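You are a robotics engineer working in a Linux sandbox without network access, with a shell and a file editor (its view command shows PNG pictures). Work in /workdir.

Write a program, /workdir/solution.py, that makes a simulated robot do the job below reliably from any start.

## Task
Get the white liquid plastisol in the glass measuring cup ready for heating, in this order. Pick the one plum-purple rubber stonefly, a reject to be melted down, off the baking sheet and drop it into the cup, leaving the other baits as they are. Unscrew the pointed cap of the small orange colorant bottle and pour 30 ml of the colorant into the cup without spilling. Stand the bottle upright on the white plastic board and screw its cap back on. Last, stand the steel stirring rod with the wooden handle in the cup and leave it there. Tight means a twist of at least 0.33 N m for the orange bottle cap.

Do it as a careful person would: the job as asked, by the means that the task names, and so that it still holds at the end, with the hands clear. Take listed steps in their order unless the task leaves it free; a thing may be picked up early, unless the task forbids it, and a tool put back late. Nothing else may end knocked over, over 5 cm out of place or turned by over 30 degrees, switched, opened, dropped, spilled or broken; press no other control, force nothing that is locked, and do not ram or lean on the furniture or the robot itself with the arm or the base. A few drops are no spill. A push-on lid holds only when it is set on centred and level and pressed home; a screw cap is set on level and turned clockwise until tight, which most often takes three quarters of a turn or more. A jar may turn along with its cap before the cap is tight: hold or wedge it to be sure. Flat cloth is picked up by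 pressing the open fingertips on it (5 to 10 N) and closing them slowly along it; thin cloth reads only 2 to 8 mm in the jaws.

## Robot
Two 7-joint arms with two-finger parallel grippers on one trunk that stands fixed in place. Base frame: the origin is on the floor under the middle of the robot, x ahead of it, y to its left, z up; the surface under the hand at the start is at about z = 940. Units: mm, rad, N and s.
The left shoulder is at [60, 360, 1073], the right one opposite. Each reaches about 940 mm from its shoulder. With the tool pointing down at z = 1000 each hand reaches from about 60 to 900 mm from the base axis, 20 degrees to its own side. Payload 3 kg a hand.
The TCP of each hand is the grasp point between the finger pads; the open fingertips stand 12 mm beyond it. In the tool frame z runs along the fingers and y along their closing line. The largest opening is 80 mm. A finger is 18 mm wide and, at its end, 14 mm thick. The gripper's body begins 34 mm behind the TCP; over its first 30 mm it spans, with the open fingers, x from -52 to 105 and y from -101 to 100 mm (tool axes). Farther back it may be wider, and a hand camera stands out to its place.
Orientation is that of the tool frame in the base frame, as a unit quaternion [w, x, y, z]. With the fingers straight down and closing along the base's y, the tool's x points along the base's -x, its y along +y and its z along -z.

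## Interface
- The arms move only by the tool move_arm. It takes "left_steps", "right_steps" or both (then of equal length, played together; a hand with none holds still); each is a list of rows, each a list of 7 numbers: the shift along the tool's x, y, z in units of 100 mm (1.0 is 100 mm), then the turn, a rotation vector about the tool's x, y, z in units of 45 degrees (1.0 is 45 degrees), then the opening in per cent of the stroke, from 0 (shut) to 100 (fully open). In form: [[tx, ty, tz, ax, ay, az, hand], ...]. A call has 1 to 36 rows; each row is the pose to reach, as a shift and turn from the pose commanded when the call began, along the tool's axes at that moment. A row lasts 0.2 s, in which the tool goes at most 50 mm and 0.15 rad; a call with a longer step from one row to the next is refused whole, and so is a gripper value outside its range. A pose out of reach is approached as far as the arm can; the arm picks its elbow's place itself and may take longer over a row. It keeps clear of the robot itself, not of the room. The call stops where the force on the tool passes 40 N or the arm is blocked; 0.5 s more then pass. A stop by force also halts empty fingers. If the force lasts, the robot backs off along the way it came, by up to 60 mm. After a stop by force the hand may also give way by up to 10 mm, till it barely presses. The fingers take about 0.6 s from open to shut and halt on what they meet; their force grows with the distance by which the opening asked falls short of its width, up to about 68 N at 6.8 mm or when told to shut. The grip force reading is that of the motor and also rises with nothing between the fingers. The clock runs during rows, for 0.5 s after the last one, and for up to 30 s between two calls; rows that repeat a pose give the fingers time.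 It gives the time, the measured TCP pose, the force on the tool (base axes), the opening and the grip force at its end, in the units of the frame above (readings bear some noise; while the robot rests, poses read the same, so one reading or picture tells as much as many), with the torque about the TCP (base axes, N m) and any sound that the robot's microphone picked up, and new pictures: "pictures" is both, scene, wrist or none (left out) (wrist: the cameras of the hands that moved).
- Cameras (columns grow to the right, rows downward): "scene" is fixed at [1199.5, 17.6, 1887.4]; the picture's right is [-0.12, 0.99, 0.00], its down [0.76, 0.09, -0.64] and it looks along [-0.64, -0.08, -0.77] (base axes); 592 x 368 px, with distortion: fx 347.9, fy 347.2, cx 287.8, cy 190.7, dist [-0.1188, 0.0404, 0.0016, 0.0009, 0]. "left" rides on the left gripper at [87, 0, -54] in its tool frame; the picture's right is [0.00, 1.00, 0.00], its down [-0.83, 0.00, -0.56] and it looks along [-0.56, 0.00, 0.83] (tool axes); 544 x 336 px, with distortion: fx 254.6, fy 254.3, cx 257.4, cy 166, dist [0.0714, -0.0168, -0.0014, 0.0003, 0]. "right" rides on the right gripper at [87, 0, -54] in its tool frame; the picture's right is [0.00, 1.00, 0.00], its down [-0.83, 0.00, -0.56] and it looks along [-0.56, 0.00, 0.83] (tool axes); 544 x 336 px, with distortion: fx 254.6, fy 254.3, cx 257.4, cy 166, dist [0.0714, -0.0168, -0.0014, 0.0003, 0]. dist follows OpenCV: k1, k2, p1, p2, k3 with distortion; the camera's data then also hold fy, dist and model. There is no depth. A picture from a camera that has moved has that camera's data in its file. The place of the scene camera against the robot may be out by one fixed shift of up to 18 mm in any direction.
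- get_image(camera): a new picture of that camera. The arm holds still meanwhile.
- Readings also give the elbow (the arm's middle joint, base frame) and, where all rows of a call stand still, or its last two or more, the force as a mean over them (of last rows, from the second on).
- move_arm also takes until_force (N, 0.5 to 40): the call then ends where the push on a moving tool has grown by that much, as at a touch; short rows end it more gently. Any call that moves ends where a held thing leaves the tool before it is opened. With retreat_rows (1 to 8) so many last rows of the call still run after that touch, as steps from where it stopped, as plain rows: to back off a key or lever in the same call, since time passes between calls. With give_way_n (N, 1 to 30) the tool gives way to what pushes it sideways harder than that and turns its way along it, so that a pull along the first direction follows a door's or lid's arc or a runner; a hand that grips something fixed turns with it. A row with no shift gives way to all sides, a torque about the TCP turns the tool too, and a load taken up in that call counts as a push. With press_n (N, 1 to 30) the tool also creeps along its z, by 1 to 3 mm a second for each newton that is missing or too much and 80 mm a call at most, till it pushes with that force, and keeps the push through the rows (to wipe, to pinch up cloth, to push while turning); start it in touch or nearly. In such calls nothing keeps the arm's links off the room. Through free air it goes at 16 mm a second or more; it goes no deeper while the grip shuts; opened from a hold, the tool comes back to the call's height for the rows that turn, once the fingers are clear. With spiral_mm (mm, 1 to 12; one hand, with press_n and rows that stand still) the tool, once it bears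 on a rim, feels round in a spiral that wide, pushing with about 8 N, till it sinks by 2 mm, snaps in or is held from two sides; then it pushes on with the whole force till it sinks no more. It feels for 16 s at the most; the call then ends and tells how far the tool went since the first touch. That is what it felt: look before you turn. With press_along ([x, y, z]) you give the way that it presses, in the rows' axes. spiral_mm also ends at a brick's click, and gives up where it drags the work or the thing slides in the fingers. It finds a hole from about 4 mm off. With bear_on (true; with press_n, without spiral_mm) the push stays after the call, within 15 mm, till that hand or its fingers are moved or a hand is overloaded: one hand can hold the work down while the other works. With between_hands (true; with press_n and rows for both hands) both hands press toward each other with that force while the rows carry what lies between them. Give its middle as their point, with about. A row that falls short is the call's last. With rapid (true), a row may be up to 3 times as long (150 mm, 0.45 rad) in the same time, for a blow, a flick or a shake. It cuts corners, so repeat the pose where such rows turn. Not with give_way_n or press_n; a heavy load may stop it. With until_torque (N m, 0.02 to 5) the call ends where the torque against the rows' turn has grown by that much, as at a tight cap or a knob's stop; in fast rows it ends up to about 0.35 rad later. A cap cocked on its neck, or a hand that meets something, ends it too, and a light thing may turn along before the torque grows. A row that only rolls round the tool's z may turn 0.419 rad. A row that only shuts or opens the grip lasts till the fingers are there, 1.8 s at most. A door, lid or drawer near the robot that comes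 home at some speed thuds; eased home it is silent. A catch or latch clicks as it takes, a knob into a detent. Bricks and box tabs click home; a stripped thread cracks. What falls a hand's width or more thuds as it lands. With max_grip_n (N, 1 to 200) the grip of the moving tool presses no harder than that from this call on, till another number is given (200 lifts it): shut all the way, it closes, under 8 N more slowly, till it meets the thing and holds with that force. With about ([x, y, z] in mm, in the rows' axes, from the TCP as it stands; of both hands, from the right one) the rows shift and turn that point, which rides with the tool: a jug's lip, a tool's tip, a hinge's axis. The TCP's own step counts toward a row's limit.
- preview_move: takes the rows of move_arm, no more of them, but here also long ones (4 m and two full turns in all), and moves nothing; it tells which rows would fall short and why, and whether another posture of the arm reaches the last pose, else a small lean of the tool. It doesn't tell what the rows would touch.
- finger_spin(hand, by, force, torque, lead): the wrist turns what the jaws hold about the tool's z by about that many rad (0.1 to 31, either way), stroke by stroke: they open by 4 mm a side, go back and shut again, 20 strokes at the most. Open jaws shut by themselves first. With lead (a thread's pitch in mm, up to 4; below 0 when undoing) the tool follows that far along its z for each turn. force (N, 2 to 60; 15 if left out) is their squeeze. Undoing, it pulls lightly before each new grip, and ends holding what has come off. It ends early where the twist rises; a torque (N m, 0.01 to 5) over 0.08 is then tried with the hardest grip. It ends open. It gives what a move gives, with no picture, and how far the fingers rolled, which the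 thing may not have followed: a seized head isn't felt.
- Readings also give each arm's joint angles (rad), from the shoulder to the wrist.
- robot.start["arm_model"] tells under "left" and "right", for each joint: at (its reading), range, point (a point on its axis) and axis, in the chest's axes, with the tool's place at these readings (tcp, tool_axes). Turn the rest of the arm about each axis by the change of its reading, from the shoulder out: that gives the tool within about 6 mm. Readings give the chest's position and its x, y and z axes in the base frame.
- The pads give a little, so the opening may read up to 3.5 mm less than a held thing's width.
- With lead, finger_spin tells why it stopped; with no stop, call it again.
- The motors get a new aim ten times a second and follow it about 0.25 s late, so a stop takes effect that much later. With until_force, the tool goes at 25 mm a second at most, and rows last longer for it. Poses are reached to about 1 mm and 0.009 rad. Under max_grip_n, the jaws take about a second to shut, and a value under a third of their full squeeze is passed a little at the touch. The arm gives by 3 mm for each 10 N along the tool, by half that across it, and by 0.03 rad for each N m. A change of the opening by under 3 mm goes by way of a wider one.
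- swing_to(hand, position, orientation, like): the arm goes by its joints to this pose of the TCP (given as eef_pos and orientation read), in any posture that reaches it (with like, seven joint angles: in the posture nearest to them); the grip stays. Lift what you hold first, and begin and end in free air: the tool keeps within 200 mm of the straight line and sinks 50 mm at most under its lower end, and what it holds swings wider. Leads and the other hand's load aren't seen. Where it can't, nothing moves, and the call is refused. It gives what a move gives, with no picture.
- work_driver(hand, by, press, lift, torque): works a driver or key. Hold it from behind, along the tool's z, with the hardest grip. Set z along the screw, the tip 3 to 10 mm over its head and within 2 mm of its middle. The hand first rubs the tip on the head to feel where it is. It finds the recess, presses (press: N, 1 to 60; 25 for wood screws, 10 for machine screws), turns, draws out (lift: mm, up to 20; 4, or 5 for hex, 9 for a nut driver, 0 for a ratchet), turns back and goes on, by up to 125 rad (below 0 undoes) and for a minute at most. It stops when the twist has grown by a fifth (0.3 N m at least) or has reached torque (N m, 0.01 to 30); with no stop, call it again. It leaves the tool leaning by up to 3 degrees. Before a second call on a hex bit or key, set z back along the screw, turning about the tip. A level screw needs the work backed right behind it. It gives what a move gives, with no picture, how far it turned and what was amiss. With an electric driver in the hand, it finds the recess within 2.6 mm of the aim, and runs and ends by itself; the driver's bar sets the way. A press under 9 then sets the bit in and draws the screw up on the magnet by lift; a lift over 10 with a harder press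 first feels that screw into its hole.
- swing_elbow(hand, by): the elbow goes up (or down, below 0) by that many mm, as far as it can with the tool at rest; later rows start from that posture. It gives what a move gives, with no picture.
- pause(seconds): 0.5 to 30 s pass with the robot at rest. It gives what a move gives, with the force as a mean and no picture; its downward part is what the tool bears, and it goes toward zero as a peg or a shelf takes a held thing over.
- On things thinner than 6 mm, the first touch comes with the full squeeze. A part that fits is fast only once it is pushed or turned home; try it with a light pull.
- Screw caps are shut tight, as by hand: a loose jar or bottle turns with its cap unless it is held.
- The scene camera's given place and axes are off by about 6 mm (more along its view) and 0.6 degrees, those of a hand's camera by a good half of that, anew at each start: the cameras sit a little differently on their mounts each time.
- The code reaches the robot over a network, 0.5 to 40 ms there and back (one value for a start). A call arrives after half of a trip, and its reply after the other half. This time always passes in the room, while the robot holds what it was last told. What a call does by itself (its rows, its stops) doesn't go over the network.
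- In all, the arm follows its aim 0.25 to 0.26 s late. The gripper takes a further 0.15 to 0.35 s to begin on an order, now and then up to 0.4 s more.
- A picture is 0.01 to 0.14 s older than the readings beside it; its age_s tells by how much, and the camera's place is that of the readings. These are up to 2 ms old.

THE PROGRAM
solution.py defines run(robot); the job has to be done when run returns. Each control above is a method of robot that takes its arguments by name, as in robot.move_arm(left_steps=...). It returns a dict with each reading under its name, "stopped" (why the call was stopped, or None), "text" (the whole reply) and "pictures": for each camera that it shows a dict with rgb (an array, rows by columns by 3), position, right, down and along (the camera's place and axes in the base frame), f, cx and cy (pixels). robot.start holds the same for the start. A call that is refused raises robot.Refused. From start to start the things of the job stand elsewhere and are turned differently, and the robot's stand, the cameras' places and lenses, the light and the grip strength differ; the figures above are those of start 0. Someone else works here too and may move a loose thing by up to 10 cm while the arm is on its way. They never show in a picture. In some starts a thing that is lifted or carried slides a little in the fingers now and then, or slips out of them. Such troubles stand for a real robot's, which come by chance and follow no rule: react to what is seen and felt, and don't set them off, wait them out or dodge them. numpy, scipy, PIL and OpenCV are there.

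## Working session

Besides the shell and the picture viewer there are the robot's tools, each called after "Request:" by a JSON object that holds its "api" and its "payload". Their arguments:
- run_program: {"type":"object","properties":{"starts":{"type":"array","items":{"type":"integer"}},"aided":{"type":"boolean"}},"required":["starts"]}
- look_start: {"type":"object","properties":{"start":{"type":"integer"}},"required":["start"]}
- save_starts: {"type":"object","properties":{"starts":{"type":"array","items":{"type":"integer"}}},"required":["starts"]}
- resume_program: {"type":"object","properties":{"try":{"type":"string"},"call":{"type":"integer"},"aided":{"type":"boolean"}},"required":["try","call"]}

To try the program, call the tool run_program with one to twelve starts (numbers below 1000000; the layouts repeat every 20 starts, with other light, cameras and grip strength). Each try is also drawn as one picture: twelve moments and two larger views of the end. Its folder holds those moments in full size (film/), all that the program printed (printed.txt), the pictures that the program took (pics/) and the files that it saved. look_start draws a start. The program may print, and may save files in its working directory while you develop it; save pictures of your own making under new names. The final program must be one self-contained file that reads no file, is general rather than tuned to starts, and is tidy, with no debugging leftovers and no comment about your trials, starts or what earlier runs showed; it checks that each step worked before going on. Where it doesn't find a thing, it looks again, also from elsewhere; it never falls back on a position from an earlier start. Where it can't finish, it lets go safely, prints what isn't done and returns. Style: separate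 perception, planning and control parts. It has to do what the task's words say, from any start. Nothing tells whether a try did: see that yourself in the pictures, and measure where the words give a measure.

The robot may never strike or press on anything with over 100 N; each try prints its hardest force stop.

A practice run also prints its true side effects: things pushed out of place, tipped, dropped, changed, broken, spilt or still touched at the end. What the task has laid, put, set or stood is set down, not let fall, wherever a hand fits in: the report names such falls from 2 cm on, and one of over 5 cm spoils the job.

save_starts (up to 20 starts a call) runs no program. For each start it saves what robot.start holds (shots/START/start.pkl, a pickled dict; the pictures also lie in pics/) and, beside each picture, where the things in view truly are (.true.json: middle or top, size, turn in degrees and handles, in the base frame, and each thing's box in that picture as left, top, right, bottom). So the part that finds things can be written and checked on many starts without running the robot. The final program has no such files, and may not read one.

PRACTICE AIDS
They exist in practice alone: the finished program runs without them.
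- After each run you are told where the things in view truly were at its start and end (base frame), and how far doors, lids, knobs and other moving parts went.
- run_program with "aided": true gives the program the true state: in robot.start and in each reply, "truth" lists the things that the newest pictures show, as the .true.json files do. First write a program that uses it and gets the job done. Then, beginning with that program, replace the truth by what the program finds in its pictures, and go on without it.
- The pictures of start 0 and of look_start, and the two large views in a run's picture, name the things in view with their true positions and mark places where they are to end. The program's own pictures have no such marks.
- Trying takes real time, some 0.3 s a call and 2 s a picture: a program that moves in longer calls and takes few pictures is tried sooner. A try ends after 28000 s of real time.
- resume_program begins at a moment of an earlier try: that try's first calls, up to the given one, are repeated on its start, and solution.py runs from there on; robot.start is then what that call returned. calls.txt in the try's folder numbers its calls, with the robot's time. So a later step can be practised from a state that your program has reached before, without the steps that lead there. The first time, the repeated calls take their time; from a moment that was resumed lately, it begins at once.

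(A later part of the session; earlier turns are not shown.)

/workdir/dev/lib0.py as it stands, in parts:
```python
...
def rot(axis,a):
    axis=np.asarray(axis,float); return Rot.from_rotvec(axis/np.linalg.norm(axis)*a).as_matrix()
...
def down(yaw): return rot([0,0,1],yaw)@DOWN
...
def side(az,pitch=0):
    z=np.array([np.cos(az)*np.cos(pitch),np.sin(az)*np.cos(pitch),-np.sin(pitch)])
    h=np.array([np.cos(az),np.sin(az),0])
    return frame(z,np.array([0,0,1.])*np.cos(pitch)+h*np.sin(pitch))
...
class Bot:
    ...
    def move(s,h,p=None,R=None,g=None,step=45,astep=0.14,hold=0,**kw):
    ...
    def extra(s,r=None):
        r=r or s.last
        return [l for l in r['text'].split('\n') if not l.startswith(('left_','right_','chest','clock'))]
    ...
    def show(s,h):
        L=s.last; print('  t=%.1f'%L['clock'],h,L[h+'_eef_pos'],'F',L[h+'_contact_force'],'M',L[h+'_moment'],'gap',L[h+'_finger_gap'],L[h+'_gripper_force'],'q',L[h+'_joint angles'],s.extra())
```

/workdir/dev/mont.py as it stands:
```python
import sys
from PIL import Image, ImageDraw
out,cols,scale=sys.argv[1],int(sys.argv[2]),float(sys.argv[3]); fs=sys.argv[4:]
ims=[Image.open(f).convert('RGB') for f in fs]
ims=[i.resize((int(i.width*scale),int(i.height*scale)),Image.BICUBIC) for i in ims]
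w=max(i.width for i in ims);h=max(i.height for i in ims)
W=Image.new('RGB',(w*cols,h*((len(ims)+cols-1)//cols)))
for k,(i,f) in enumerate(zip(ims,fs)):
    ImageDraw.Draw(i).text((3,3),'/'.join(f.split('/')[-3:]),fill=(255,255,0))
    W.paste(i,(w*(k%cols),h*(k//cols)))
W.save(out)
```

Request:
{"api": "run_program", "payload": {"starts": [0], "aided": true}}

```text
start 0: the program ran to its end; ended at 53 s after 23 calls; force stops 0; side effects: dropper orange is still touched; dropper orange/cap is still touched; picture: runs/004_start0/film.png
truly, at the start (base frame, mm): plum stonefly middle [739.0, 183.0, 947.0], turned 37.0 degrees; measuring cup middle [469.0, -47.0, 998.0], turned -126.0 degrees; orange colorant bottle middle [546.0, 64.0, 1003.0], turned 126.0 degrees; white board top [778.0, -297.0, 950.0], turned -45.0 degrees; stirring rod middle [374.0, 105.0, 948.0], turned 45.0 degrees; orange bottle cap middle [546.0, 64.0, 1080.0], turned 126.0 degrees; black stonefly middle [675.0, 321.0, 947.0], turned 10.0 degrees; tub lid middle [738.0, 55.0, 999.0], turned -45.0 degrees; black stonefly middle [695.0, 357.0, 947.0], turned 5.0 degrees; brown stonefly middle [737.0, 324.0, 947.0], turned 125.0 degrees; brown stonefly middle [761.0, 288.0, 947.0], turned 105.0 degrees
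truly, at the end (base frame, mm): plum stonefly middle [739.0, 183.0, 947.0], turned 37.0 degrees; measuring cup middle [469.0, -47.0, 998.0], turned -126.0 degrees; orange colorant bottle middle [712.0, -231.0, 1132.0], turned -174.0 degrees; white board top [778.0, -297.0, 950.0], turned -45.0 degrees; stirring rod middle [374.0, 105.0, 948.0], turned 45.0 degrees; orange bottle cap middle [712.0, -231.0, 1219.0], turned -100.0 degrees; plastic board middle [778.0, -297.0, 945.0], turned -45.0 degrees; tub lid middle [738.0, 55.0, 999.0], turned -45.0 degrees; bait tub middle [738.0, 55.0, 974.0], turned -45.0 degrees; olive grub middle [874.0, -4.0, 949.0], turned -43.0 degrees; amber grub middle [807.0, 46.0, 949.0]; olive grub middle [888.0, 10.0, 949.0], turned -44.0 degrees; olive grub middle [832.0, 60.0, 949.0], turned -43.0 degrees; olive grub middle [903.0, 23.0, 949.0], turned -43.0 degrees; olive grub middle [846.0, 73.0, 949.0], turned -43.0 degrees; olive grub middle [917.0, 37.0, 949.0], turned -45.0 degrees
truly, parts that move: hook drawer slides from 0 (shut) to 300 (open) mm: 0 at the start, 0 to 0 on the way, 0 at the end
t': 1, 'foot_top_z': [1069.0, 1196.0]} {'name': 'orange bottle cap', 'centre': [713.0, -230.0, 1209.0], 'size': [24.0, 24.0, 43.0], 'yaw': -175.0, 'tilt': 1, 'foot_top_z': [1187.0, 1231.0]}
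[0.561 0.306 0.082 1.789 2.42  0.643 0.586]
  t=13.2 left [646.8, -118.5, 1156.2] F [0.7, 0.1, -0.7] M [0.0, 0.02, -0.03] gap 79.9 0.1 q [0.538, 0.305, 0.108, 1.789, 2.419, 0.637, 0.579] []
  t=14.3 left [677.0, -170.3, 1125.4] F [0.2, 0.2, -0.1] M [0.0, -0.02, 0.0] gap 79.9 0.0 q [0.579, 0.511, 0.117, 1.553, 2.436, 0.585, 0.553] ["left joints allow a turn about the tool's z of: [4.887, -2.967]"]
20 every row is in reach
10 every row is in reach
0 every row is in reach
-10 every row is in reach
  t=16.0 left [712.1, -230.6, 1126.2] F [0.5, 0.6, 0.7] M [0.05, 0.02, 0.02] gap 79.9 0.1 q [0.648, 0.759, 0.119, 1.155, 2.33, 0.438, 0.674] ["left joints allow a turn about the tool's z of: [5.061, -2.793]"]
  t=16.0 right [712.4, -230.1, 1199.7] F [-0.8, 0.4, -1.1] M [-0.03, 0.02, 0.01] gap 22.9 67.3 q [-0.003, 0.379, 0.269, 1.237, -0.099, 1.539, -1.847] ["left joints allow a turn about the tool's z of: [5.061, -2.793]"]
  t=17.8 left [712.1, -230.7, 1125.7] F [0.1, 0.2, -0.2] M [-0.02, 0.02, 0.04] gap 42.9 67.8 q [0.648, 0.759, 0.119, 1.155, 2.332, 0.438, 0.674] ["left joints allow a turn about the tool's z of: [5.061, -2.793]"]
  t=17.8 right [712.6, -230.2, 1199.6] F [0.3, -0.2, -1.4] M [0.03, 0.0, -0.05] gap 22.9 67.6 q [-0.005, 0.379, 0.269, 1.239, -0.099, 1.538, -1.847] ["left joints allow a turn about the tool's z of: [5.061, -2.793]"]
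-90 every row is in reach
-60 every row is in reach
-30 every row is in reach
30 every row is in reach
60 every row is in reach
90 every row is in reach
  t=52.6 right [711.4, -231.0, 1209.3] F [-0.7, 0.9, 0.7] M [-0.03, -0.02, 0.04] gap 23.0 39.8 q [-0.136, 0.412, 0.463, 1.189, -0.187, 1.592, -3.379] ['fingers rolled: -7.854', 'strokes: 4', 'stopped: it has come off its thread and is still held']
  t=52.6 left [712.2, -230.8, 1126.1] F [-0.1, 0.9, 0.1] M [0.01, -0.02, -0.02] gap 42.2 67.5 q [0.649, 0.759, 0.119, 1.154, 2.328, 0.435, 0.674] ['fingers rolled: -7.854', 'strokes: 4', 'stopped: it has come off its thread and is still held']
{'name': 'orange colorant bottle', 'centre': [712.0, -231.0, 1132.0], 'size': [44.0, 44.0, 126.0], 'yaw': -174.0, 'tilt': 0, 'foot_top_z': [1069.0, 1196.0]} {'name': 'orange bottle cap', 'centre': [712.0, -231.0, 1219.0], 'size': [24.0, 24.0, 43.0], 'yaw': -100.0, 'tilt': 1, 'foot_top_z': [1197.0, 1240.0]}
```

```bash
cd /workdir; d=$(ls -d runs/* | tail -1); head -c 4500 $d/printed.txt; cat $d/calls.txt | tr '\n' ';';  python3 dev/mont.py /tmp/m.png 3 1 $(ls $d/pics/*.png | grep -v 000_)
```

```text
  t=4.2 right [546.1, 63.6, 1071.4] F [-0.2, 0.5, 0.2] M [-0.01, -0.01, -0.02] gap 47.9 0.1 q [0.41, 0.311, 0.351, 1.674, -0.117, 1.175, -0.253] ["right joints allow a turn about the tool's z of: [2.443, -3.491]"]
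  t=5.9 right [546.4, 63.2, 1070.7] F [0.3, -0.3, 0.2] M [0.0, -0.01, 0.02] gap 22.9 67.9 q [0.408, 0.311, 0.351, 1.676, -0.117, 1.175, -0.26] ["right joints allow a turn about the tool's z of: [2.443, -3.491]"]
  t=7.0 right [547.5, 63.9, 1200.4] F [-0.7, 0.5, -1.3] M [-0.01, 0.01, -0.01] gap 22.9 67.8 q [0.424, 0.304, 0.361, 1.353, -0.108, 1.503, -0.271] ["right joints allow a turn about the tool's z of: [2.443, -3.491]"]
  t=9.2 right [712.8, -229.9, 1199.7] F [0.5, 0.5, -0.4] M [0.0, 0.0, -0.02] gap 22.9 68.4 q [-0.003, 0.379, 0.269, 1.237, -0.099, 1.538, -1.84] ["right joints allow a turn about the tool's z of: [4.014, -1.92]"]
{'name': 'orange colorant bottle', 'centre': [712.0, -230.0, 1132.0], 'size': [44.0, 44.0, 126.0], 'yaw': -175.0, 'tilt': 1, 'foot_top_z': [1069.0, 1196.0]} {'name': 'orange bottle cap', 'centre': [713.0, -230.0, 1209.0], 'size': [24.0, 24.0, 43.0], 'yaw': -175.0, 'tilt': 1, 'foot_top_z': [1187.0, 1231.0]}
[0.561 0.306 0.082 1.789 2.42  0.643 0.586]
  t=13.2 left [646.8, -118.5, 1156.2] F [0.7, 0.1, -0.7] M [0.0, 0.02, -0.03] gap 79.9 0.1 q [0.538, 0.305, 0.108, 1.789, 2.419, 0.637, 0.579] []
  t=14.3 left [677.0, -170.3, 1125.4] F [0.2, 0.2, -0.1] M [0.0, -0.02, 0.0] gap 79.9 0.0 q [0.579, 0.511, 0.117, 1.553, 2.436, 0.585, 0.553] ["left joints allow a turn about the tool's z of: [4.887, -2.967]"]
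20 every row is in reach
10 every row is in reach
0 every row is in reach
-10 every row is in reach
  t=16.0 left [712.1, -230.6, 1126.2] F [0.5, 0.6, 0.7] M [0.05, 0.02, 0.02] gap 79.9 0.1 q [0.648, 0.759, 0.119, 1.155, 2.33, 0.438, 0.674] ["left joints allow a turn about the tool's z of: [5.061, -2.793]"]
  t=16.0 right [712.4, -230.1, 1199.7] F [-0.8, 0.4, -1.1] M [-0.03, 0.02, 0.01] gap 22.9 67.3 q [-0.003, 0.379, 0.269, 1.237, -0.099, 1.539, -1.847] ["left joints allow a turn about the tool's z of: [5.061, -2.793]"]
  t=17.8 left [712.1, -230.7, 1125.7] F [0.1, 0.2, -0.2] M [-0.02, 0.02, 0.04] gap 42.9 67.8 q [0.648, 0.759, 0.119, 1.155, 2.332, 0.438, 0.674] ["left joints allow a turn about the tool's z of: [5.061, -2.793]"]
  t=17.8 right [712.6, -230.2, 1199.6] F [0.3, -0.2, -1.4] M [0.03, 0.0, -0.05] gap 22.9 67.6 q [-0.005, 0.379, 0.269, 1.239, -0.099, 1.538, -1.847] ["left joints allow a turn about the tool's z of: [5.061, -2.793]"]
-90 every row is in reach
-60 every row is in reach
-30 every row is in reach
30 every row is in reach
60 every row is in reach
90 every row is in reach
  t=52.6 right [711.4, -231.0, 1209.3] F [-0.7, 0.9, 0.7] M [-0.03, -0.02, 0.04] gap 23.0 39.8 q [-0.136, 0.412, 0.463, 1.189, -0.187, 1.592, -3.379] ['fingers rolled: -7.854', 'strokes: 4', 'stopped: it has come off its thread and is still held']
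  t=52.6 left [712.2, -230.8, 1126.1] F [-0.1, 0.9, 0.1] M [0.01, -0.02, -0.02] gap 42.2 67.5 q [0.649, 0.759, 0.119, 1.154, 2.328, 0.435, 0.674] ['fingers rolled: -7.854', 'strokes: 4', 'stopped: it has come off its thread and is still held']
{'name': 'orange colorant bottle', 'centre': [712.0, -231.0, 1132.0], 'size': [44.0, 44.0, 126.0], 'yaw': -174.0, 'tilt': 0, 'foot_top_z': [1069.0, 1196.0]} {'name': 'orange bottle cap', 'centre': [712.0, -231.0, 1219.0], 'size': [24.0, 24.0, 43.0], 'yaw': -100.0, 'tilt': 1, 'foot_top_z': [1197.0, 1240.0]}
1 1.2 s move_arm;2 3.3 s move_arm;3 4.2 s move_arm;4 5.9 s move_arm;5 7.0 s move_arm;6 9.2 s move_arm;7 13.2 s swing_to;8 14.3 s move_arm;9 14.3 s preview_move;10 14.4 s preview_move;11 14.4 s preview_move;12 14.4 s preview_move;13 16.0 s move_arm;14 17.8 s move_arm;15 17.9 s preview_move;16 17.9 s preview_move;17 17.9 s preview_move;18 18.0 s preview_move;19 18.0 s preview_move;20 18.0 s preview_move;21 52.6 s finger_spin;22 52.7 s get_image;23 52.7 s get_image;
```

View /tmp/m.png

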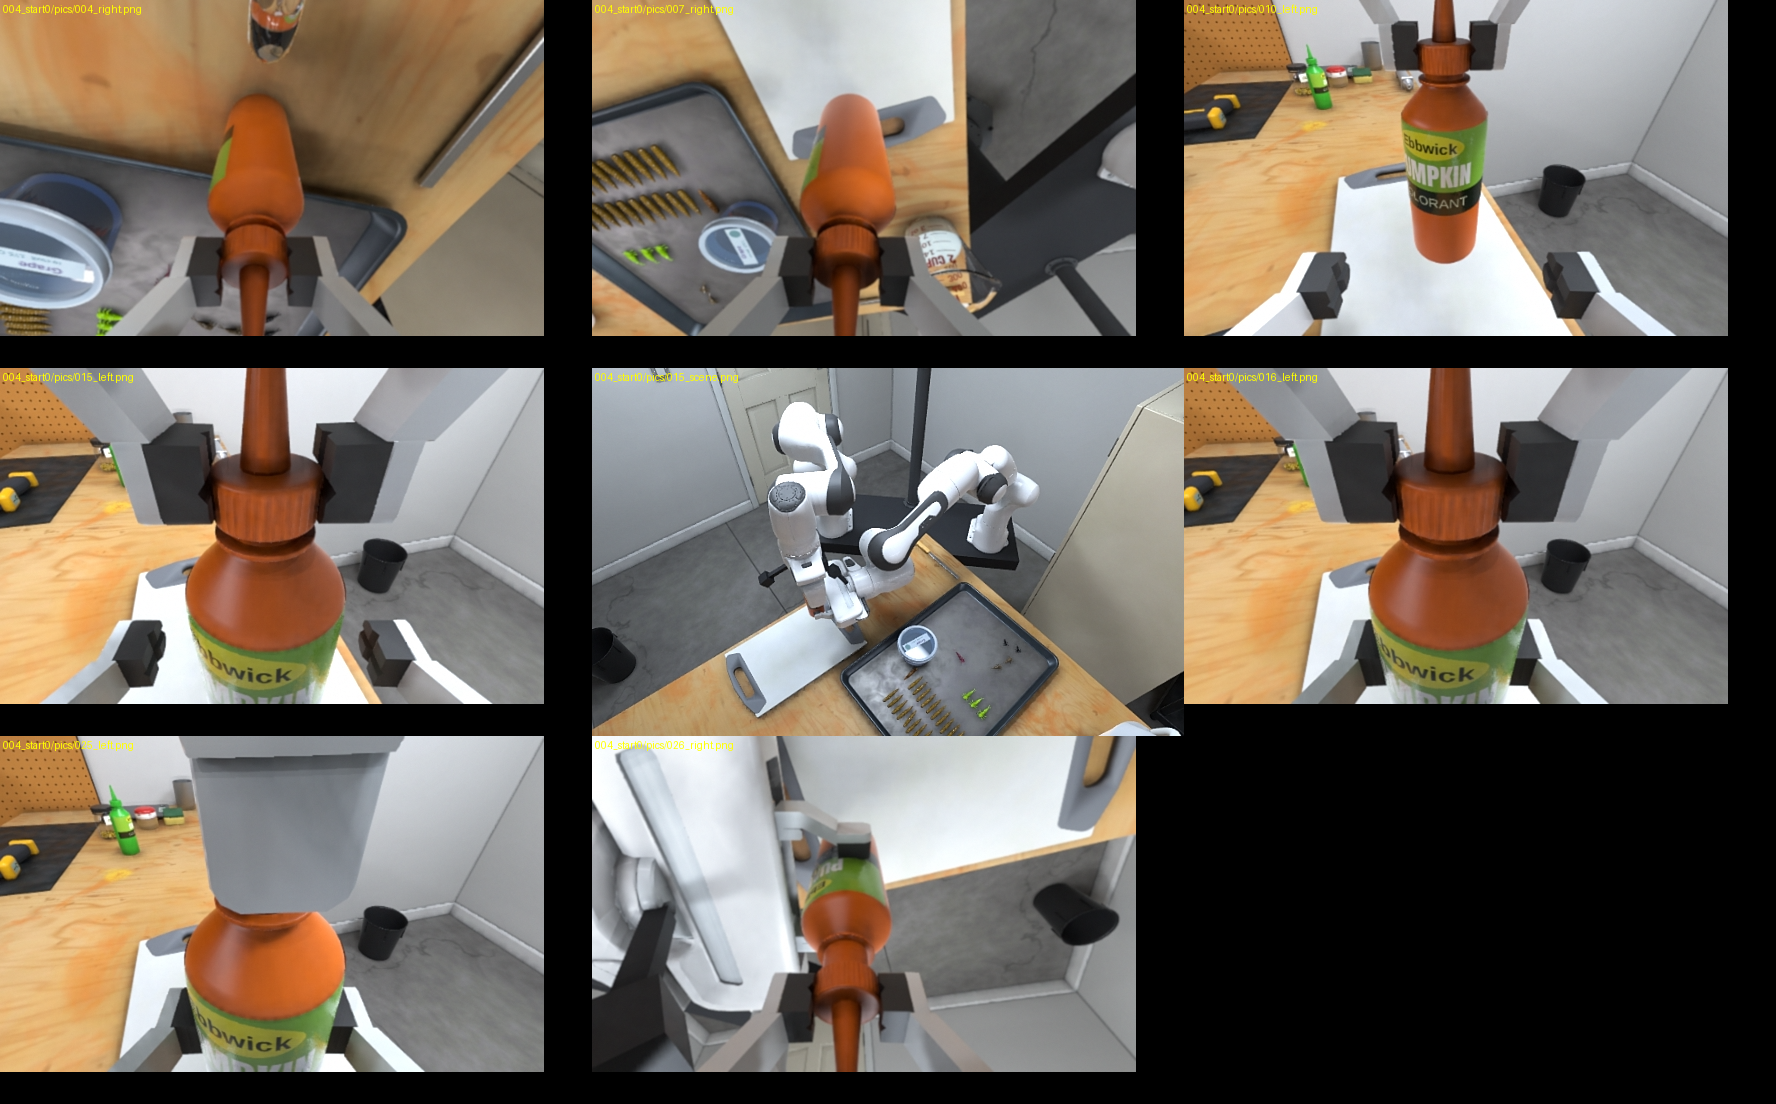

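```bash
cd /workdir && cat > solution.py <<'E'
import sys,time,pickle; sys.path.insert(0,'/workdir/dev')
from lib0 import *
def T(r,n):
    for t in r.get('truth',[]):
        if t['name']==n: return t
def run(robot):
    print(list(robot.start.keys()))
    robot.start=robot.pause(seconds=0.5)
    b=Bot(robot)
    p,R=b.cmd['right']
    b.move('right',p+[0,0,40],step=15)
    robot.get_image(camera='left')
    b.move('right',[640,-380,1250],down(np.radians(0)),pictures='none'); b.show('right')
    cup=np.array([469,-47,1056.])-np.array([np.cos(np.radians(-126)),np.sin(np.radians(-126)),0])*-16
    print(cup)
    az=np.radians(-125); h=np.array([np.cos(az),np.sin(az),0])
    def pose(th,lift):
        R=side(az,np.radians(th)); lip=cup-h*15+[0,0,lift]
        return lip-R@np.array([69,0,9.]),R
    b.move('left',b.cmd['left'][0]+[0,0,40])
    b.move('left',*pose(0,170)); b.show('left')
    b.move('left',*pose(40,80),pictures='wrist'); b.show('left')
    print(b.last['truth'])
    b.move('right',cup+[-20,-230,130],side(np.radians(80),np.radians(75))@rot([0,0,1],np.pi),pictures='wrist'); b.show('right')
    for th in range(50,92,4):
        b.move('left',*pose(th,60-(th-50)*0.6),astep=0.02,hold=8,pictures='wrist'); print(th,b.last['clock'],b.last.get('left_mean force'),b.last['left_joint angles'],b.extra()[:-1])
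        robot.get_image(camera='right')
    b.move('left',*pose(40,80)); b.show('left')
    r=robot.get_image(camera='right'); print(r['truth'])
E
```

```text
(no output)
```

Request:
{"api": "resume_program", "payload": {"try": "004_start0", "call": 23, "aided": true}}

```text
start 0: the program ran to its end; ended at 102 s after 32 calls; force stops 0; side effects: dropper orange tipped; dropper orange is still touched; dropper orange/cap is still touched; picture: runs/005_start0/film.png
truly, at the start (base frame, mm): plum stonefly middle [739.0, 183.0, 947.0], turned 37.0 degrees; measuring cup middle [469.0, -47.0, 998.0], turned -126.0 degrees; orange colorant bottle middle [546.0, 64.0, 1003.0], turned 126.0 degrees; white board top [778.0, -297.0, 950.0], turned -45.0 degrees; stirring rod middle [374.0, 105.0, 948.0], turned 45.0 degrees; orange bottle cap middle [546.0, 64.0, 1080.0], turned 126.0 degrees; black stonefly middle [675.0, 321.0, 947.0], turned 10.0 degrees; tub lid middle [738.0, 55.0, 999.0], turned -45.0 degrees; black stonefly middle [695.0, 357.0, 947.0], turned 5.0 degrees; brown stonefly middle [737.0, 324.0, 947.0], turned 125.0 degrees; brown stonefly middle [761.0, 288.0, 947.0], turned 105.0 degrees
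truly, at the end (base frame, mm): plum stonefly middle [739.0, 183.0, 947.0], turned 37.0 degrees; measuring cup middle [467.0, -52.0, 998.0], turned -126.0 degrees; orange colorant bottle middle [497.0, -8.0, 1095.0], turned 127.0 degrees; white board top [778.0, -297.0, 950.0], turned -45.0 degrees; stirring rod middle [374.0, 105.0, 948.0], turned 45.0 degrees; orange bottle cap middle [440.0, -292.0, 1194.0], turned 131.0 degrees; hook drawer middle [553.0, -7.0, 835.0], slid to 0.0 (shut 0.0, open 300.0); tub lid middle [738.0, 55.0, 999.0], turned -45.0 degrees; plastisol puck middle [738.0, 55.0, 967.0], turned -45.0 degrees; bait tub middle [738.0, 55.0, 974.0], turned -45.0 degrees; amber grub middle [807.0, 46.0, 949.0]; baking sheet middle [788.0, 160.0, 952.0], turned -43.0 degrees; olive grub middle [832.0, 60.0, 949.0], turned -43.0 degrees; olive grub middle [846.0, 73.0, 949.0], turned -43.0 degrees; olive grub middle [863.0, 85.0, 949.0], turned -43.0 degrees; olive grub middle [874.0, -4.0, 949.0], turned -43.0 degrees
truly, parts that move: hook drawer slides from 0 (shut) to 300 (open) mm: 0 at the start, 0 to 0 on the way, 0 at the end; tool drawer slides from 0 (shut) to 300 (open) mm: 0 at the start, 0 to 0 on the way, 0 at the end
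.2] M [0.14, -0.07, -0.01] gap 42.4 63.4 q [0.34, 0.136, 0.105, 1.955, 0.871, 1.353, 1.072] ["left joints allow a turn about the tool's z of: [4.712, -0.873]"]
[{'name': 'plum stonefly', 'centre': [739.0, 183.0, 947.0], 'size': [36.0, 8.0, 7.0], 'yaw': 37.0, 'tilt': 0, 'foot_top_z': [944.0, 951.0]}, {'name': 'measuring cup', 'centre': [467.0, -52.0, 998.0], 'size': [154.0, 111.0, 116.0], 'yaw': -126.0, 'tilt': 0, 'foot_top_z': [940.0, 1056.0], 'handles': [[507.0, 4.0, 1012.0]]}, {'name': 'orange colorant bottle', 'centre': [497.0, -8.0, 1095.0], 'size': [44.0, 44.0, 126.0], 'yaw': 127.0, 'tilt': 40, 'foot_top_z': [1029.0, 1162.0]}, {'name': 'white board', 'top': [778.0, -297.0, 950.0], 'size': [260.0, 190.0], 'yaw': -45.0}, {'name': 'stirring rod', 'centre': [374.0, 105.0, 948.0], 'size': [222.0, 18.0, 16.0], 'yaw': 45.0, 'tilt': 0, 'foot_top_z': [940.0, 956.0]}, {'name': 'orange bottle cap', 'centre': [440.0, -292.0, 1194.0], 'size': [24.0, 24.0, 43.0], 'yaw': 131.0, 'tilt': 14, 'foot_top_z': [1169.0, 1219.0]}, {'name': 'hook drawer', 'centre': [553.0, -7.0, 835.0], 'handles': [[408.0, -152.0, 840.0]], 'moves': 'slides', 'axis': [-0.71, -0.71, 0.0], 'now': 0.0, 'shut_open': [0.0, 300.0]}, {'name': 'tub lid', 'centre': [738.0, 55.0, 999.0], 'size': [114.0, 114.0, 12.0], 'yaw': -45.0, 'tilt': 0, 'foot_top_z': [993.0, 1005.0]}, {'name': 'plastisol puck', 'centre': [738.0, 55.0, 967.0], 'size': [86.0, 86.0, 38.0], 'yaw': -45.0, 'tilt': 0, 'foot_top_z': [948.0, 986.0]}, {'name': 'bait tub', 'centre': [738.0, 55.0, 974.0], 'size': [103.0, 101.0, 59.0], 'yaw': -45.0, 'tilt': 0, 'foot_top_z': [944.0, 1003.0]}, {'name': 'amber grub', 'centre': [807.0, 46.0, 949.0], 'corners': [[825.0, 31.0, 949.0], [792.0, 61.0, 949.0], [789.0, 58.0, 950.0], [823.0, 29.0, 947.0]], 'top_z': 954.0},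 {'name': 'baking sheet', 'centre': [788.0, 160.0, 952.0], 'size': [516.0, 380.0, 25.0], 'yaw': -43.0, 'tilt': 0, 'foot_top_z': [940.0, 965.0]}, {'name': 'olive grub', 'centre': [832.0, 60.0, 949.0], 'size': [55.0, 11.0, 9.0], 'yaw': -43.0, 'tilt': 0, 'foot_top_z': [944.0, 953.0]}, {'name': 'olive grub', 'centre': [846.0, 73.0, 949.0], 'size': [55.0, 11.0, 9.0], 'yaw': -43.0, 'tilt': 0, 'foot_top_z': [944.0, 953.0]}, {'name': 'olive grub', 'centre': [863.0, 85.0, 949.0], 'size': [55.0, 11.0, 9.0], 'yaw': -43.0, 'tilt': 0, 'foot_top_z': [944.0, 953.0]}, {'name': 'olive grub', 'centre': [874.0, -4.0, 949.0], 'size': [55.0, 11.0, 9.0], 'yaw': -43.0, 'tilt': 0, 'foot_top_z': [944.0, 953.0]}]
```

```bash
cd /workdir; d=$(ls -d runs/* | tail -1); cut -c1-700 $d/printed.txt; ls $d/pics | grep png | tr '\n' ' '
```

```text
['stopped', 'text', 'clock', 'left_eef_pos', 'left_orientation', 'left_contact_force', 'left_moment', 'left_finger_gap', 'left_gripper_force', 'left_joint angles', 'left_elbow', 'right_eef_pos', 'right_orientation', 'right_contact_force', 'right_moment', 'right_finger_gap', 'right_gripper_force', 'right_joint angles', 'right_elbow', 'chest position', 'chest axes', 'taken', 'truth', 'pictures', 'arm_model']
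MOVE stopped/short None [ 692.4 -270.2 1248.8] [ 640. -380. 1250.] ['right hand out of reach, approached as far as the arm can: row 6 (row 6: joint 7 at its end (1 is at the shoulder); short by 10.0 mm and 0.175 rad)', "right joints allow a turn about the tool's z of: [5.76, 0.0]"]
  t=56.6 right [692.4, -270.2, 1248.8] F [-0.1, -1.0, 0.4] M [0.01, -0.01, -0.01] gap 22.7 66.2 q [-0.534, 1.25, 2.166, 1.093, -1.524, 2.25, -3.643] ['right hand out of reach, approached as far as the arm can: row 6 (row 6: joint 7 at its end (1 is at the shoulder); short by 10.0 mm and 0.175 rad)', "right joints allow a turn about the tool's z of: [5.76, 0.0]"]
[ 459.595  -59.944 1056.   ]
  t=59.9 left [472.4, -39.4, 1156.8] F [-0.7, 0.1, -0.9] M [-0.05, 0.03, 0.0] gap 42.6 64.3 q [0.257, 0.218, 0.134, 1.976, 1.421, 1.735, 0.946] ["left joints allow a turn about the tool's z of: [4.538, -1.047]"]
  t=61.4 left [499.8, -3.8, 1092.2] F [2.2, 2.5, 5.8] M [0.18, -0.18, 0.01] gap 42.6 64.6 q [0.344, 0.131, 0.101, 1.957, 0.869, 1.349, 1.068] ["left joints allow a turn about the tool's z of: [4.712, -0.873]"]
[{'name': 'plum stonefly', 'centre': [739.0, 183.0, 947.0], 'size': [36.0, 8.0, 7.0], 'yaw': 37.0, 'tilt': 0, 'foot_top_z': [944.0, 951.0]}, {'name': 'measuring cup', 'centre': [483.0, -34.0, 1000.0], 'size': [154.0, 111.0, 116.0], 'yaw': -125.0, 'tilt': 18, 'foot_top_z': [918.0, 1082.0], 'handles': [[524.0, 22.0, 992.0]]}, {'name': 'orange colorant bottle', 'centre': [498.0, -7.0, 1097.0], 'size': [44.0, 44.0, 126.0], 'yaw': 127.0, 'tilt': 40, 'foot_top_z': [1030.0, 1164.0]}, {'name': 'white board', 'top': [778.0, -297.0, 950.0], 'size': [260.0, 190.0], 'yaw': -45.0}, {'name': 'stirring rod', 'centre': [374.0, 105.0, 948.0], 'size': [222.0, 18.0, 16.0], 'yaw': 45.0, 'tilt': 0, 'foot_top_z':
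  t=66.1 right [440.0, -289.0, 1185.1] F [0.2, -0.8, 0.2] M [0.01, 0.0, 0.04] gap 22.7 66.5 q [-1.497, 1.421, 2.281, 2.304, -0.836, 1.719, -0.382] ["right joints allow a turn about the tool's z of: [3.316, -3.316]"]
50 70.1 [1.55, 1.43, 2.11] [0.377, 0.106, 0.108, 1.977, 0.721, 1.248, 1.145] []
54 73.1 [0.27, 0.09, -0.91] [0.389, 0.098, 0.112, 1.977, 0.656, 1.223, 1.185] []
58 76.0 [-0.08, 0.08, -1.08] [0.401, 0.086, 0.115, 1.976, 0.593, 1.201, 1.222] []
62 79.0 [-0.06, -0.13, -1.02] [0.414, 0.079, 0.119, 1.969, 0.522, 1.189, 1.272] []
66 82.0 [0.15, -0.07, -0.99] [0.428, 0.065, 0.126, 1.972, 0.447, 1.166, 1.323] []
70 85.0 [-0.1, 0.11, -1.06] [0.44, 0.061, 0.129, 1.962, 0.372, 1.161, 1.375] []
74 88.0 [0.0, 0.01, -1.06] [0.45, 0.052, 0.136, 1.965, 0.305, 1.148, 1.415] []
78 91.0 [-0.06, -0.05, -1.2] [0.463, 0.049, 0.143, 1.958, 0.225, 1.145, 1.471] []
82 94.0 [0.08, -0.1, -1.04] [0.476, 0.045, 0.15, 1.953, 0.147, 1.145, 1.527] []
86 97.0 [-0.07, -0.09, -1.03] [0.487, 0.045, 0.157, 1.943, 0.075, 1.154, 1.576] []
90 100.0 [-0.07, 0.08, -1.04] [0.503, 0.04, 0.166, 1.943, -0.009, 1.155, 1.634] []
  t=102.0 left [499.5, -4.5, 1090.2] F [1.8, 2.0, 1.2] M [0.14, -0.07, -0.01] gap 42.4 63.4 q [0.34, 0.136, 0.105, 1.955, 0.871, 1.353, 1.072] ["left joints allow a turn about the tool's z of: [4.712, -0.873]"]
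[{'name': 'plum stonefly', 'centre': [739.0, 183.0, 947.0], 'size': [36.0, 8.0, 7.0], 'yaw': 37.0, 'tilt': 0, 'foot_top_z': [944.0, 951.0]}, {'name': 'measuring cup', 'centre': [467.0, -52.0, 998.0], 'size': [154.0, 111.0, 116.0], 'yaw': -126.0, 'tilt': 0, 'foot_top_z': [940.0, 1056.0], 'handles': [[507.0, 4.0, 1012.0]]}, {'name': 'orange colorant bottle', 'centre': [497.0, -8.0, 1095.0], 'size': [44.0, 44.0, 126.0], 'yaw': 127.0, 'tilt': 40, 'foot_top_z': [1029.0, 1162.0]}, {'name': 'white board', 'top': [778.0, -297.0, 950.0], 'size': [260.0, 190.0], 'yaw': -45.0}, {'name': 'stirring rod', 'centre': [374.0, 105.0, 948.0], 'size': [222.0, 18.0, 16.0], 'yaw': 45.0, 'tilt': 0, 'foot_top_z': [
027_right.png 030_left.png 035_left.png 036_right.png 038_left.png 039_right.png 040_left.png 042_right.png 043_left.png 044_right.png 045_left.png 047_right.png 048_left.png 049_right.png 050_left.png 052_right.png 053_left.png 054_right.png 055_left.png 057_right.png 058_left.png 059_right.png 060_left.png 062_right.png 063_left.png 064_right.png 066_right.png 
```

```bash
cd /workdir; d=runs/005_start0; ls -l --time-style=full-iso $d/pics/*.png | awk '{print $7,$9}' | cut -c1-9,19-60 | sed 's/runs.*pics.//' | tr '\n' ' '; python3 dev/mont.py /tmp/m.png 3 1 $d/pics/0{30,40,45,50,53,55,58,60,63}_left.png $d/pics/0{54,59,64}_right.png
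```

```text
00:00:00. 027_right.png 00:00:00. 030_left.png 00:00:00. 035_left.png 00:00:00. 036_right.png 00:00:00. 038_left.png 00:00:00. 039_right.png 00:00:00. 040_left.png 00:00:00. 042_right.png 00:00:00. 043_left.png 00:00:00. 044_right.png 00:00:00. 045_left.png 00:00:00. 047_right.png 00:00:00. 048_left.png 00:00:00. 049_right.png 00:00:00. 050_left.png 00:00:00. 052_right.png 00:00:00. 053_left.png 00:00:00. 054_right.png 00:00:00. 055_left.png 00:00:00. 057_right.png 00:00:00. 058_left.png 00:00:00. 059_right.png 00:00:00. 060_left.png 00:00:00. 062_right.png 00:00:00. 063_left.png 00:00:00. 064_right.png 00:00:00. 066_right.png 
```

View /tmp/m.png

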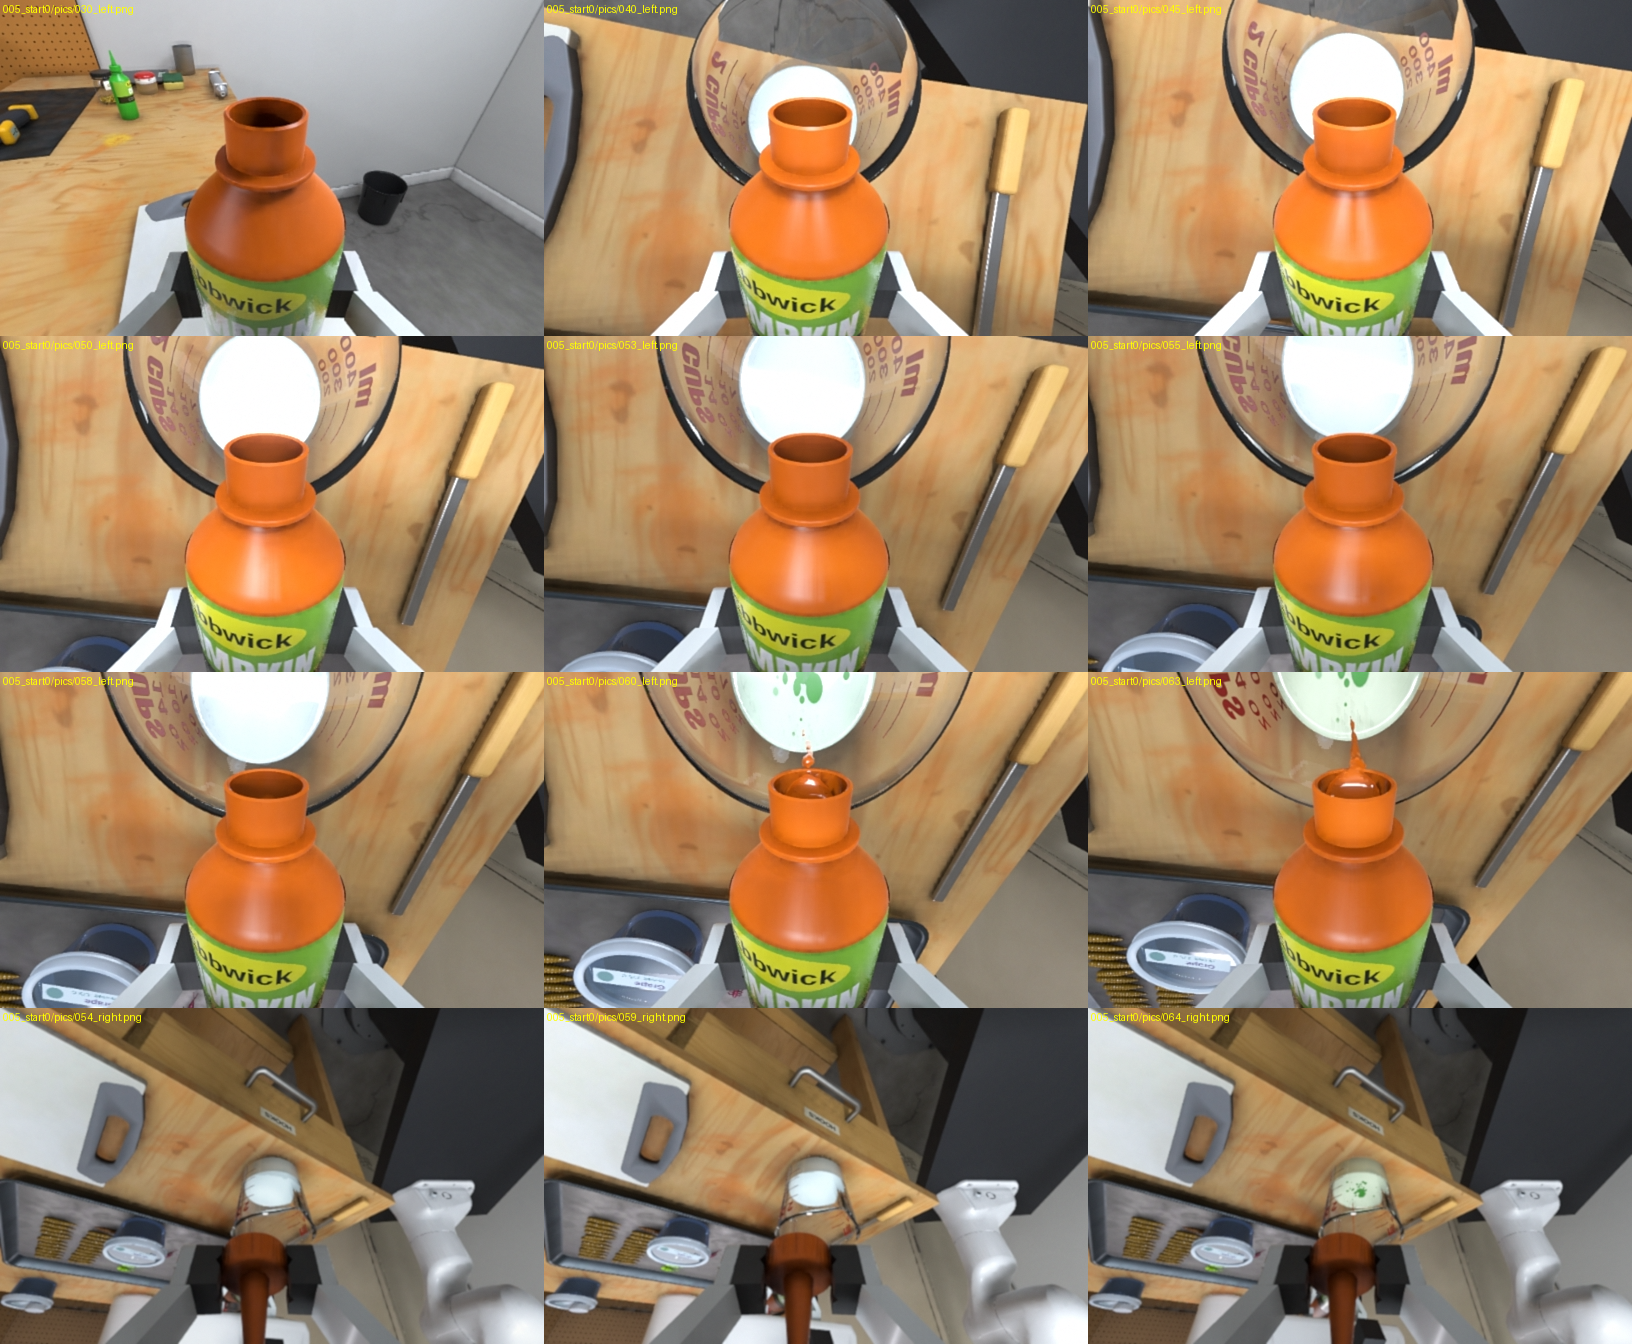

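```bash
cd /workdir; d=runs/005_start0; python3 -c "
from PIL import Image
d='$d/pics/'
W=Image.new('RGB',(1600,1100))
for k,n in enumerate(['050_left','058_left','060_left','063_left']):
    W.paste(Image.open(d+n+'.png').crop((165,0,365,150)).resize((800,600),Image.BICUBIC).crop((0,0,800,400 if k>0 else 600)).resize((800,400 if k else 600)) if k else Image.open(d+n+'.png').crop((165,0,365,100)).resize((800,400),Image.BICUBIC),(800*(k%2),400*(k//2)))
for k,n in enumerate(['054_right','062_right','064_right','066_right']):
    W.paste(Image.open(d+n+'.png').crop((225,140,325,215)).resize((400,300),Image.BICUBIC),(400*k,800))
W.save('/tmp/m.png')"; cat $d/pics/063_left.json
```

```text
{"position": [457.9, -63.4, 1154.4], "right": [-0.821, 0.5709, -0.0047], "down": [0.4692, 0.6794, 0.5642], "along": [0.3253, 0.461, -0.8257], "f": 254.6, "cx": 257.4, "cy": 166.0, "fy": 254.3, "dist": [0.0714, -0.0168, -0.0014, 0.0003, 0], "model": "radial", "age_s": 0.044}
```

View /tmp/m.png

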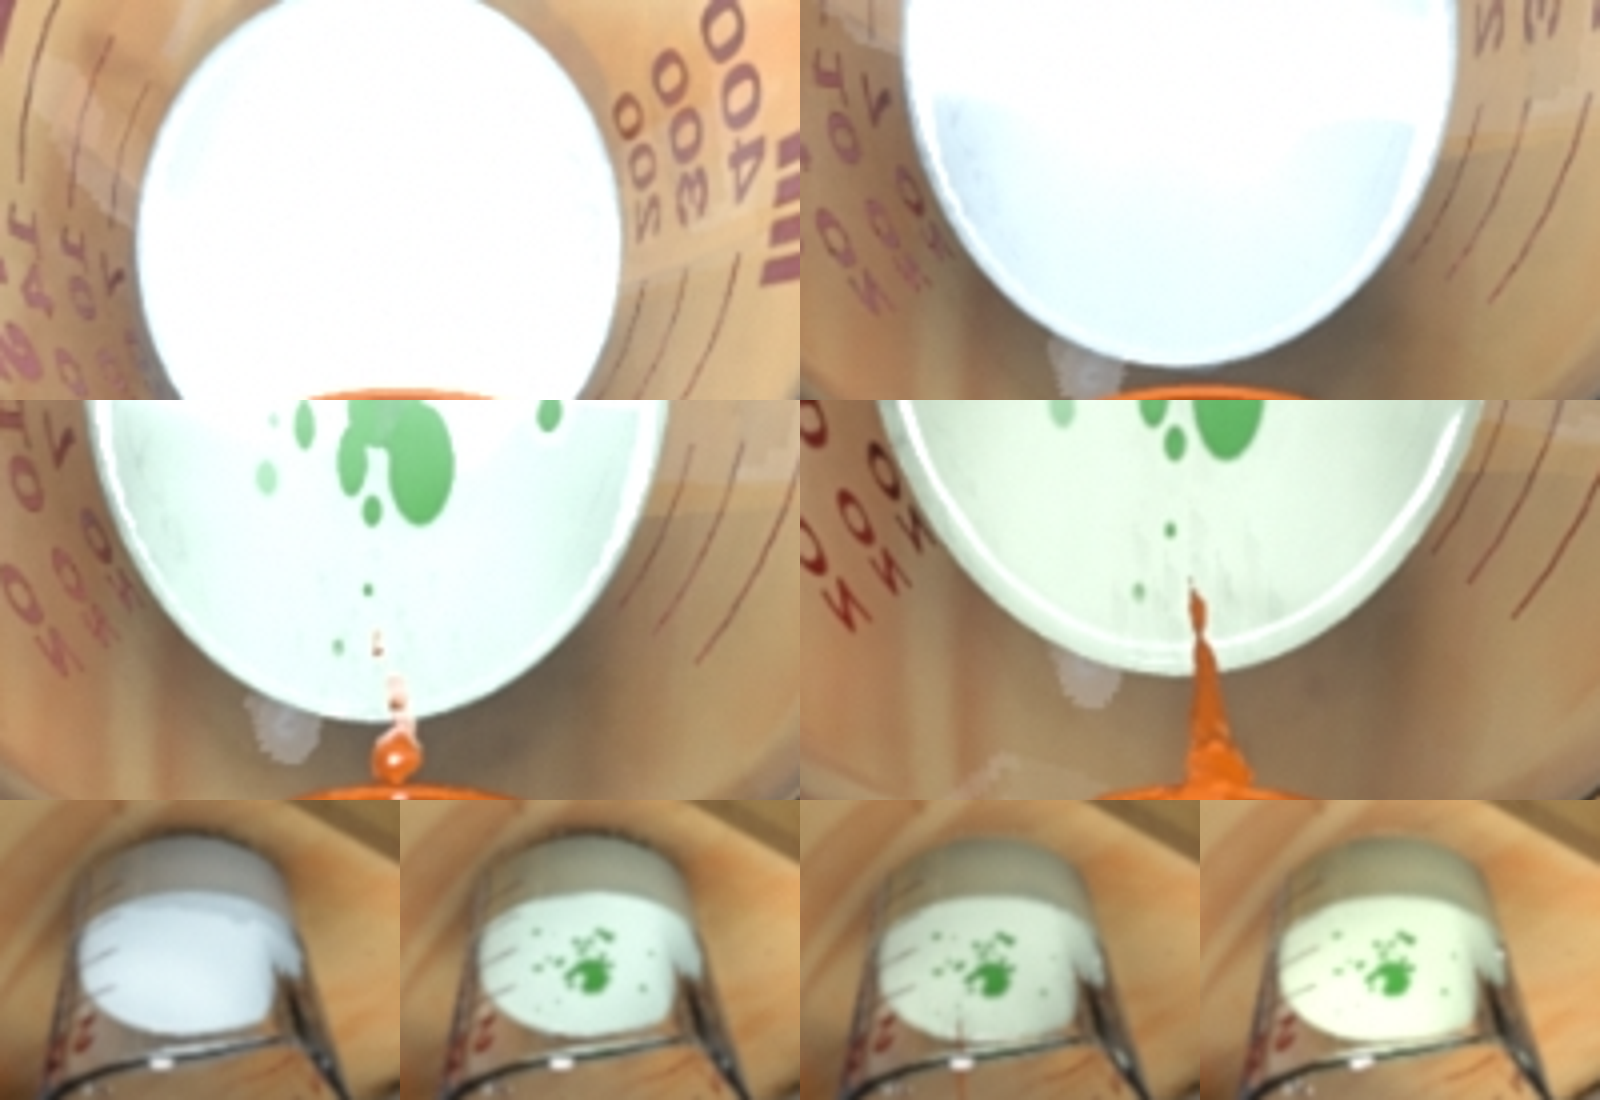

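```bash
cd /workdir; cat > dev/vis0.py <<'E'
import numpy as np, cv2, json
from scipy.optimize import least_squares
from scipy.ndimage import map_coordinates, gaussian_filter1d
np.set_printoptions(precision=2,suppress=True,linewidth=160)
def load(f):
    d=json.load(open(f+'.json')); d['rgb']=cv2.imread(f+'.png')[:,:,::-1].copy(); return d
class Cam:
    def __init__(s,p):
        s.rgb=np.asarray(p['rgb']); s.c=np.array(p['position'],float)
        R=np.column_stack([p['right'],p['down'],p['along']]); U,_,V=np.linalg.svd(R); s.R=U@V
        s.K=np.array([[p['f'],0,p['cx']],[0,p.get('fy',p['f']),p['cy']],[0,0,1.]]); s.d=np.array(p.get('dist',[0]*5),float)
    def proj(s,P):
        P=np.asarray(P,float); X=(P.reshape(-1,3)-s.c)@s.R
        return cv2.projectPoints(X,np.zeros(3),np.zeros(3),s.K,s.d)[0].reshape(*P.shape[:-1],2)
    def ray(s,uv):
        uv=np.asarray(uv,float); n=cv2.undistortPoints(uv.reshape(-1,1,2),s.K,s.d).reshape(-1,2)
        return (np.c_[n,np.ones(len(n))]@s.R.T).reshape(*uv.shape[:-1],3)
    def onz(s,uv,z):
        d=s.ray(uv); return s.c+d*((z-s.c[2])/d[...,2])[...,None]
def disc_edges(cam,c,r,z,w=8):
    a=np.linspace(0,2*np.pi,180,endpoint=False); rr=r+np.arange(-w,w+.01,.2)
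    P=np.stack([c[0]+np.outer(np.cos(a),rr),c[1]+np.outer(np.sin(a),rr),np.full((180,len(rr)),z)],-1)
    uv=cam.proj(P); H,W=cam.rgb.shape[:2]
    ok=((uv[...,0]>1)&(uv[...,0]<W-2)&(uv[...,1]>1)&(uv[...,1]<H-2)).all(1)
    B=map_coordinates(cam.rgb[...,2].astype(float),[uv[...,1],uv[...,0]],order=1)
    g=-gaussian_filter1d(B,3,axis=1,order=1,mode='nearest'); k=np.clip(g.argmax(1),1,len(rr)-2); i=np.arange(180)
    den=g[i,k-1]-2*g[i,k]+g[i,k+1]; t=k+np.clip(.5*(g[i,k-1]-g[i,k+1])/np.where(den==0,1,den),-1,1)
    ok&=g[i,k]>3
    re=rr[0]+.2*t
    return cam.proj(np.c_[c[0]+np.cos(a)*re,c[1]+np.sin(a)*re,np.full(180,z)][ok])
def fitc(P,c,r):
    f=lambda x:np.hypot(P[:,0]-x[0],P[:,1]-x[1])-x[2]
    x=least_squares(f,[*c,r],loss='cauchy',f_scale=.3).x; e=f(x); return x,np.mean(abs(e)<.5),np.std(e[abs(e)<.5])
E
cat > dev/t1.py <<'E'
import sys; sys.path.insert(0,'dev')
from vis0 import *
for n in ['040','043','045','048','050','053','055','058','060','063']:
    cam=Cam(load(f'runs/005_start0/pics/{n}_left'))
    c,r=[474,-42],38
    z=975
    for it in range(3):
        uv=disc_edges(cam,c,r,z,10 if it==0 else 4); x,fr,sd=fitc(cam.onz(uv,z),c,r); c,r=x[:2],x[2]
    print(n,cam.c,x,len(uv),'%.2f %.3f'%(fr,sd),'r/d=%.5f'%(r/(cam.c[2]-z)))
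E
python3 dev/t1.py
```

```text
040 [ 481.1  -30.3 1173.8] [458.61 -62.21  41.37] 17 0.71 0.209 r/d=0.20809
043 [ 478.5  -33.8 1173.6] [465.41 -44.76  40.2 ] 36 0.42 0.125 r/d=0.20240
045 [ 477.2  -37.3 1172.1] [469.27 -42.96  46.9 ] 39 0.28 0.250 r/d=0.23796
048 [ 473.3  -41.6 1170.7] [475.46 -41.19  44.14] 28 0.18 0.169 r/d=0.22553
050 [ 471.9  -45.5 1169. ] [456.98 -64.22  42.66] 103 0.99 0.083 r/d=0.21990
053 [ 468.3  -48.3 1166.3] [457.2  -64.31  42.63] 97 0.95 0.079 r/d=0.22282
055 [ 466.3  -52.7 1164.1] [457.13 -64.33  42.69] 114 0.82 0.078 r/d=0.22575
058 [ 463.5  -56.2 1161.2] [456.94 -63.96  42.68] 102 1.00 0.062 r/d=0.22922
060 [ 461.6  -59.7 1158.6] [474.3  -43.04  39.12] 27 0.22 0.168 r/d=0.21306
063 [ 457.9  -63.4 1154.4] [471.58 -44.85  40.33] 38 0.18 0.193 r/d=0.22481
```

```bash
cd /workdir; sed -i 's/c,r=\[474,-42\],38/c,r=[457,-64],42.7/; s/10 if it==0 else 4/6 if it==0 else 4/' dev/t1.py; python3 dev/t1.py
```

```text
040 [ 481.1  -30.3 1173.8] [456.85 -64.72  42.38] 127 0.98 0.088 r/d=0.21317
043 [ 478.5  -33.8 1173.6] [457.02 -64.51  42.41] 128 0.99 0.097 r/d=0.21353
045 [ 477.2  -37.3 1172.1] [457.13 -64.43  42.59] 130 1.00 0.101 r/d=0.21609
048 [ 473.3  -41.6 1170.7] [457.19 -64.37  42.6 ] 131 1.00 0.091 r/d=0.21767
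050 [ 471.9  -45.5 1169. ] [456.98 -64.22  42.66] 103 0.99 0.083 r/d=0.21990
053 [ 468.3  -48.3 1166.3] [457.2  -64.31  42.63] 97 0.95 0.079 r/d=0.22282
055 [ 466.3  -52.7 1164.1] [457.13 -64.33  42.69] 114 0.82 0.078 r/d=0.22575
058 [ 463.5  -56.2 1161.2] [456.94 -63.96  42.68] 102 1.00 0.062 r/d=0.22922
060 [ 461.6  -59.7 1158.6] [457.37 -63.86  42.74] 92 0.98 0.093 r/d=0.23281
063 [ 457.9  -63.4 1154.4] [456.74 -64.36  44.68] 77 0.94 0.073 r/d=0.24905
```

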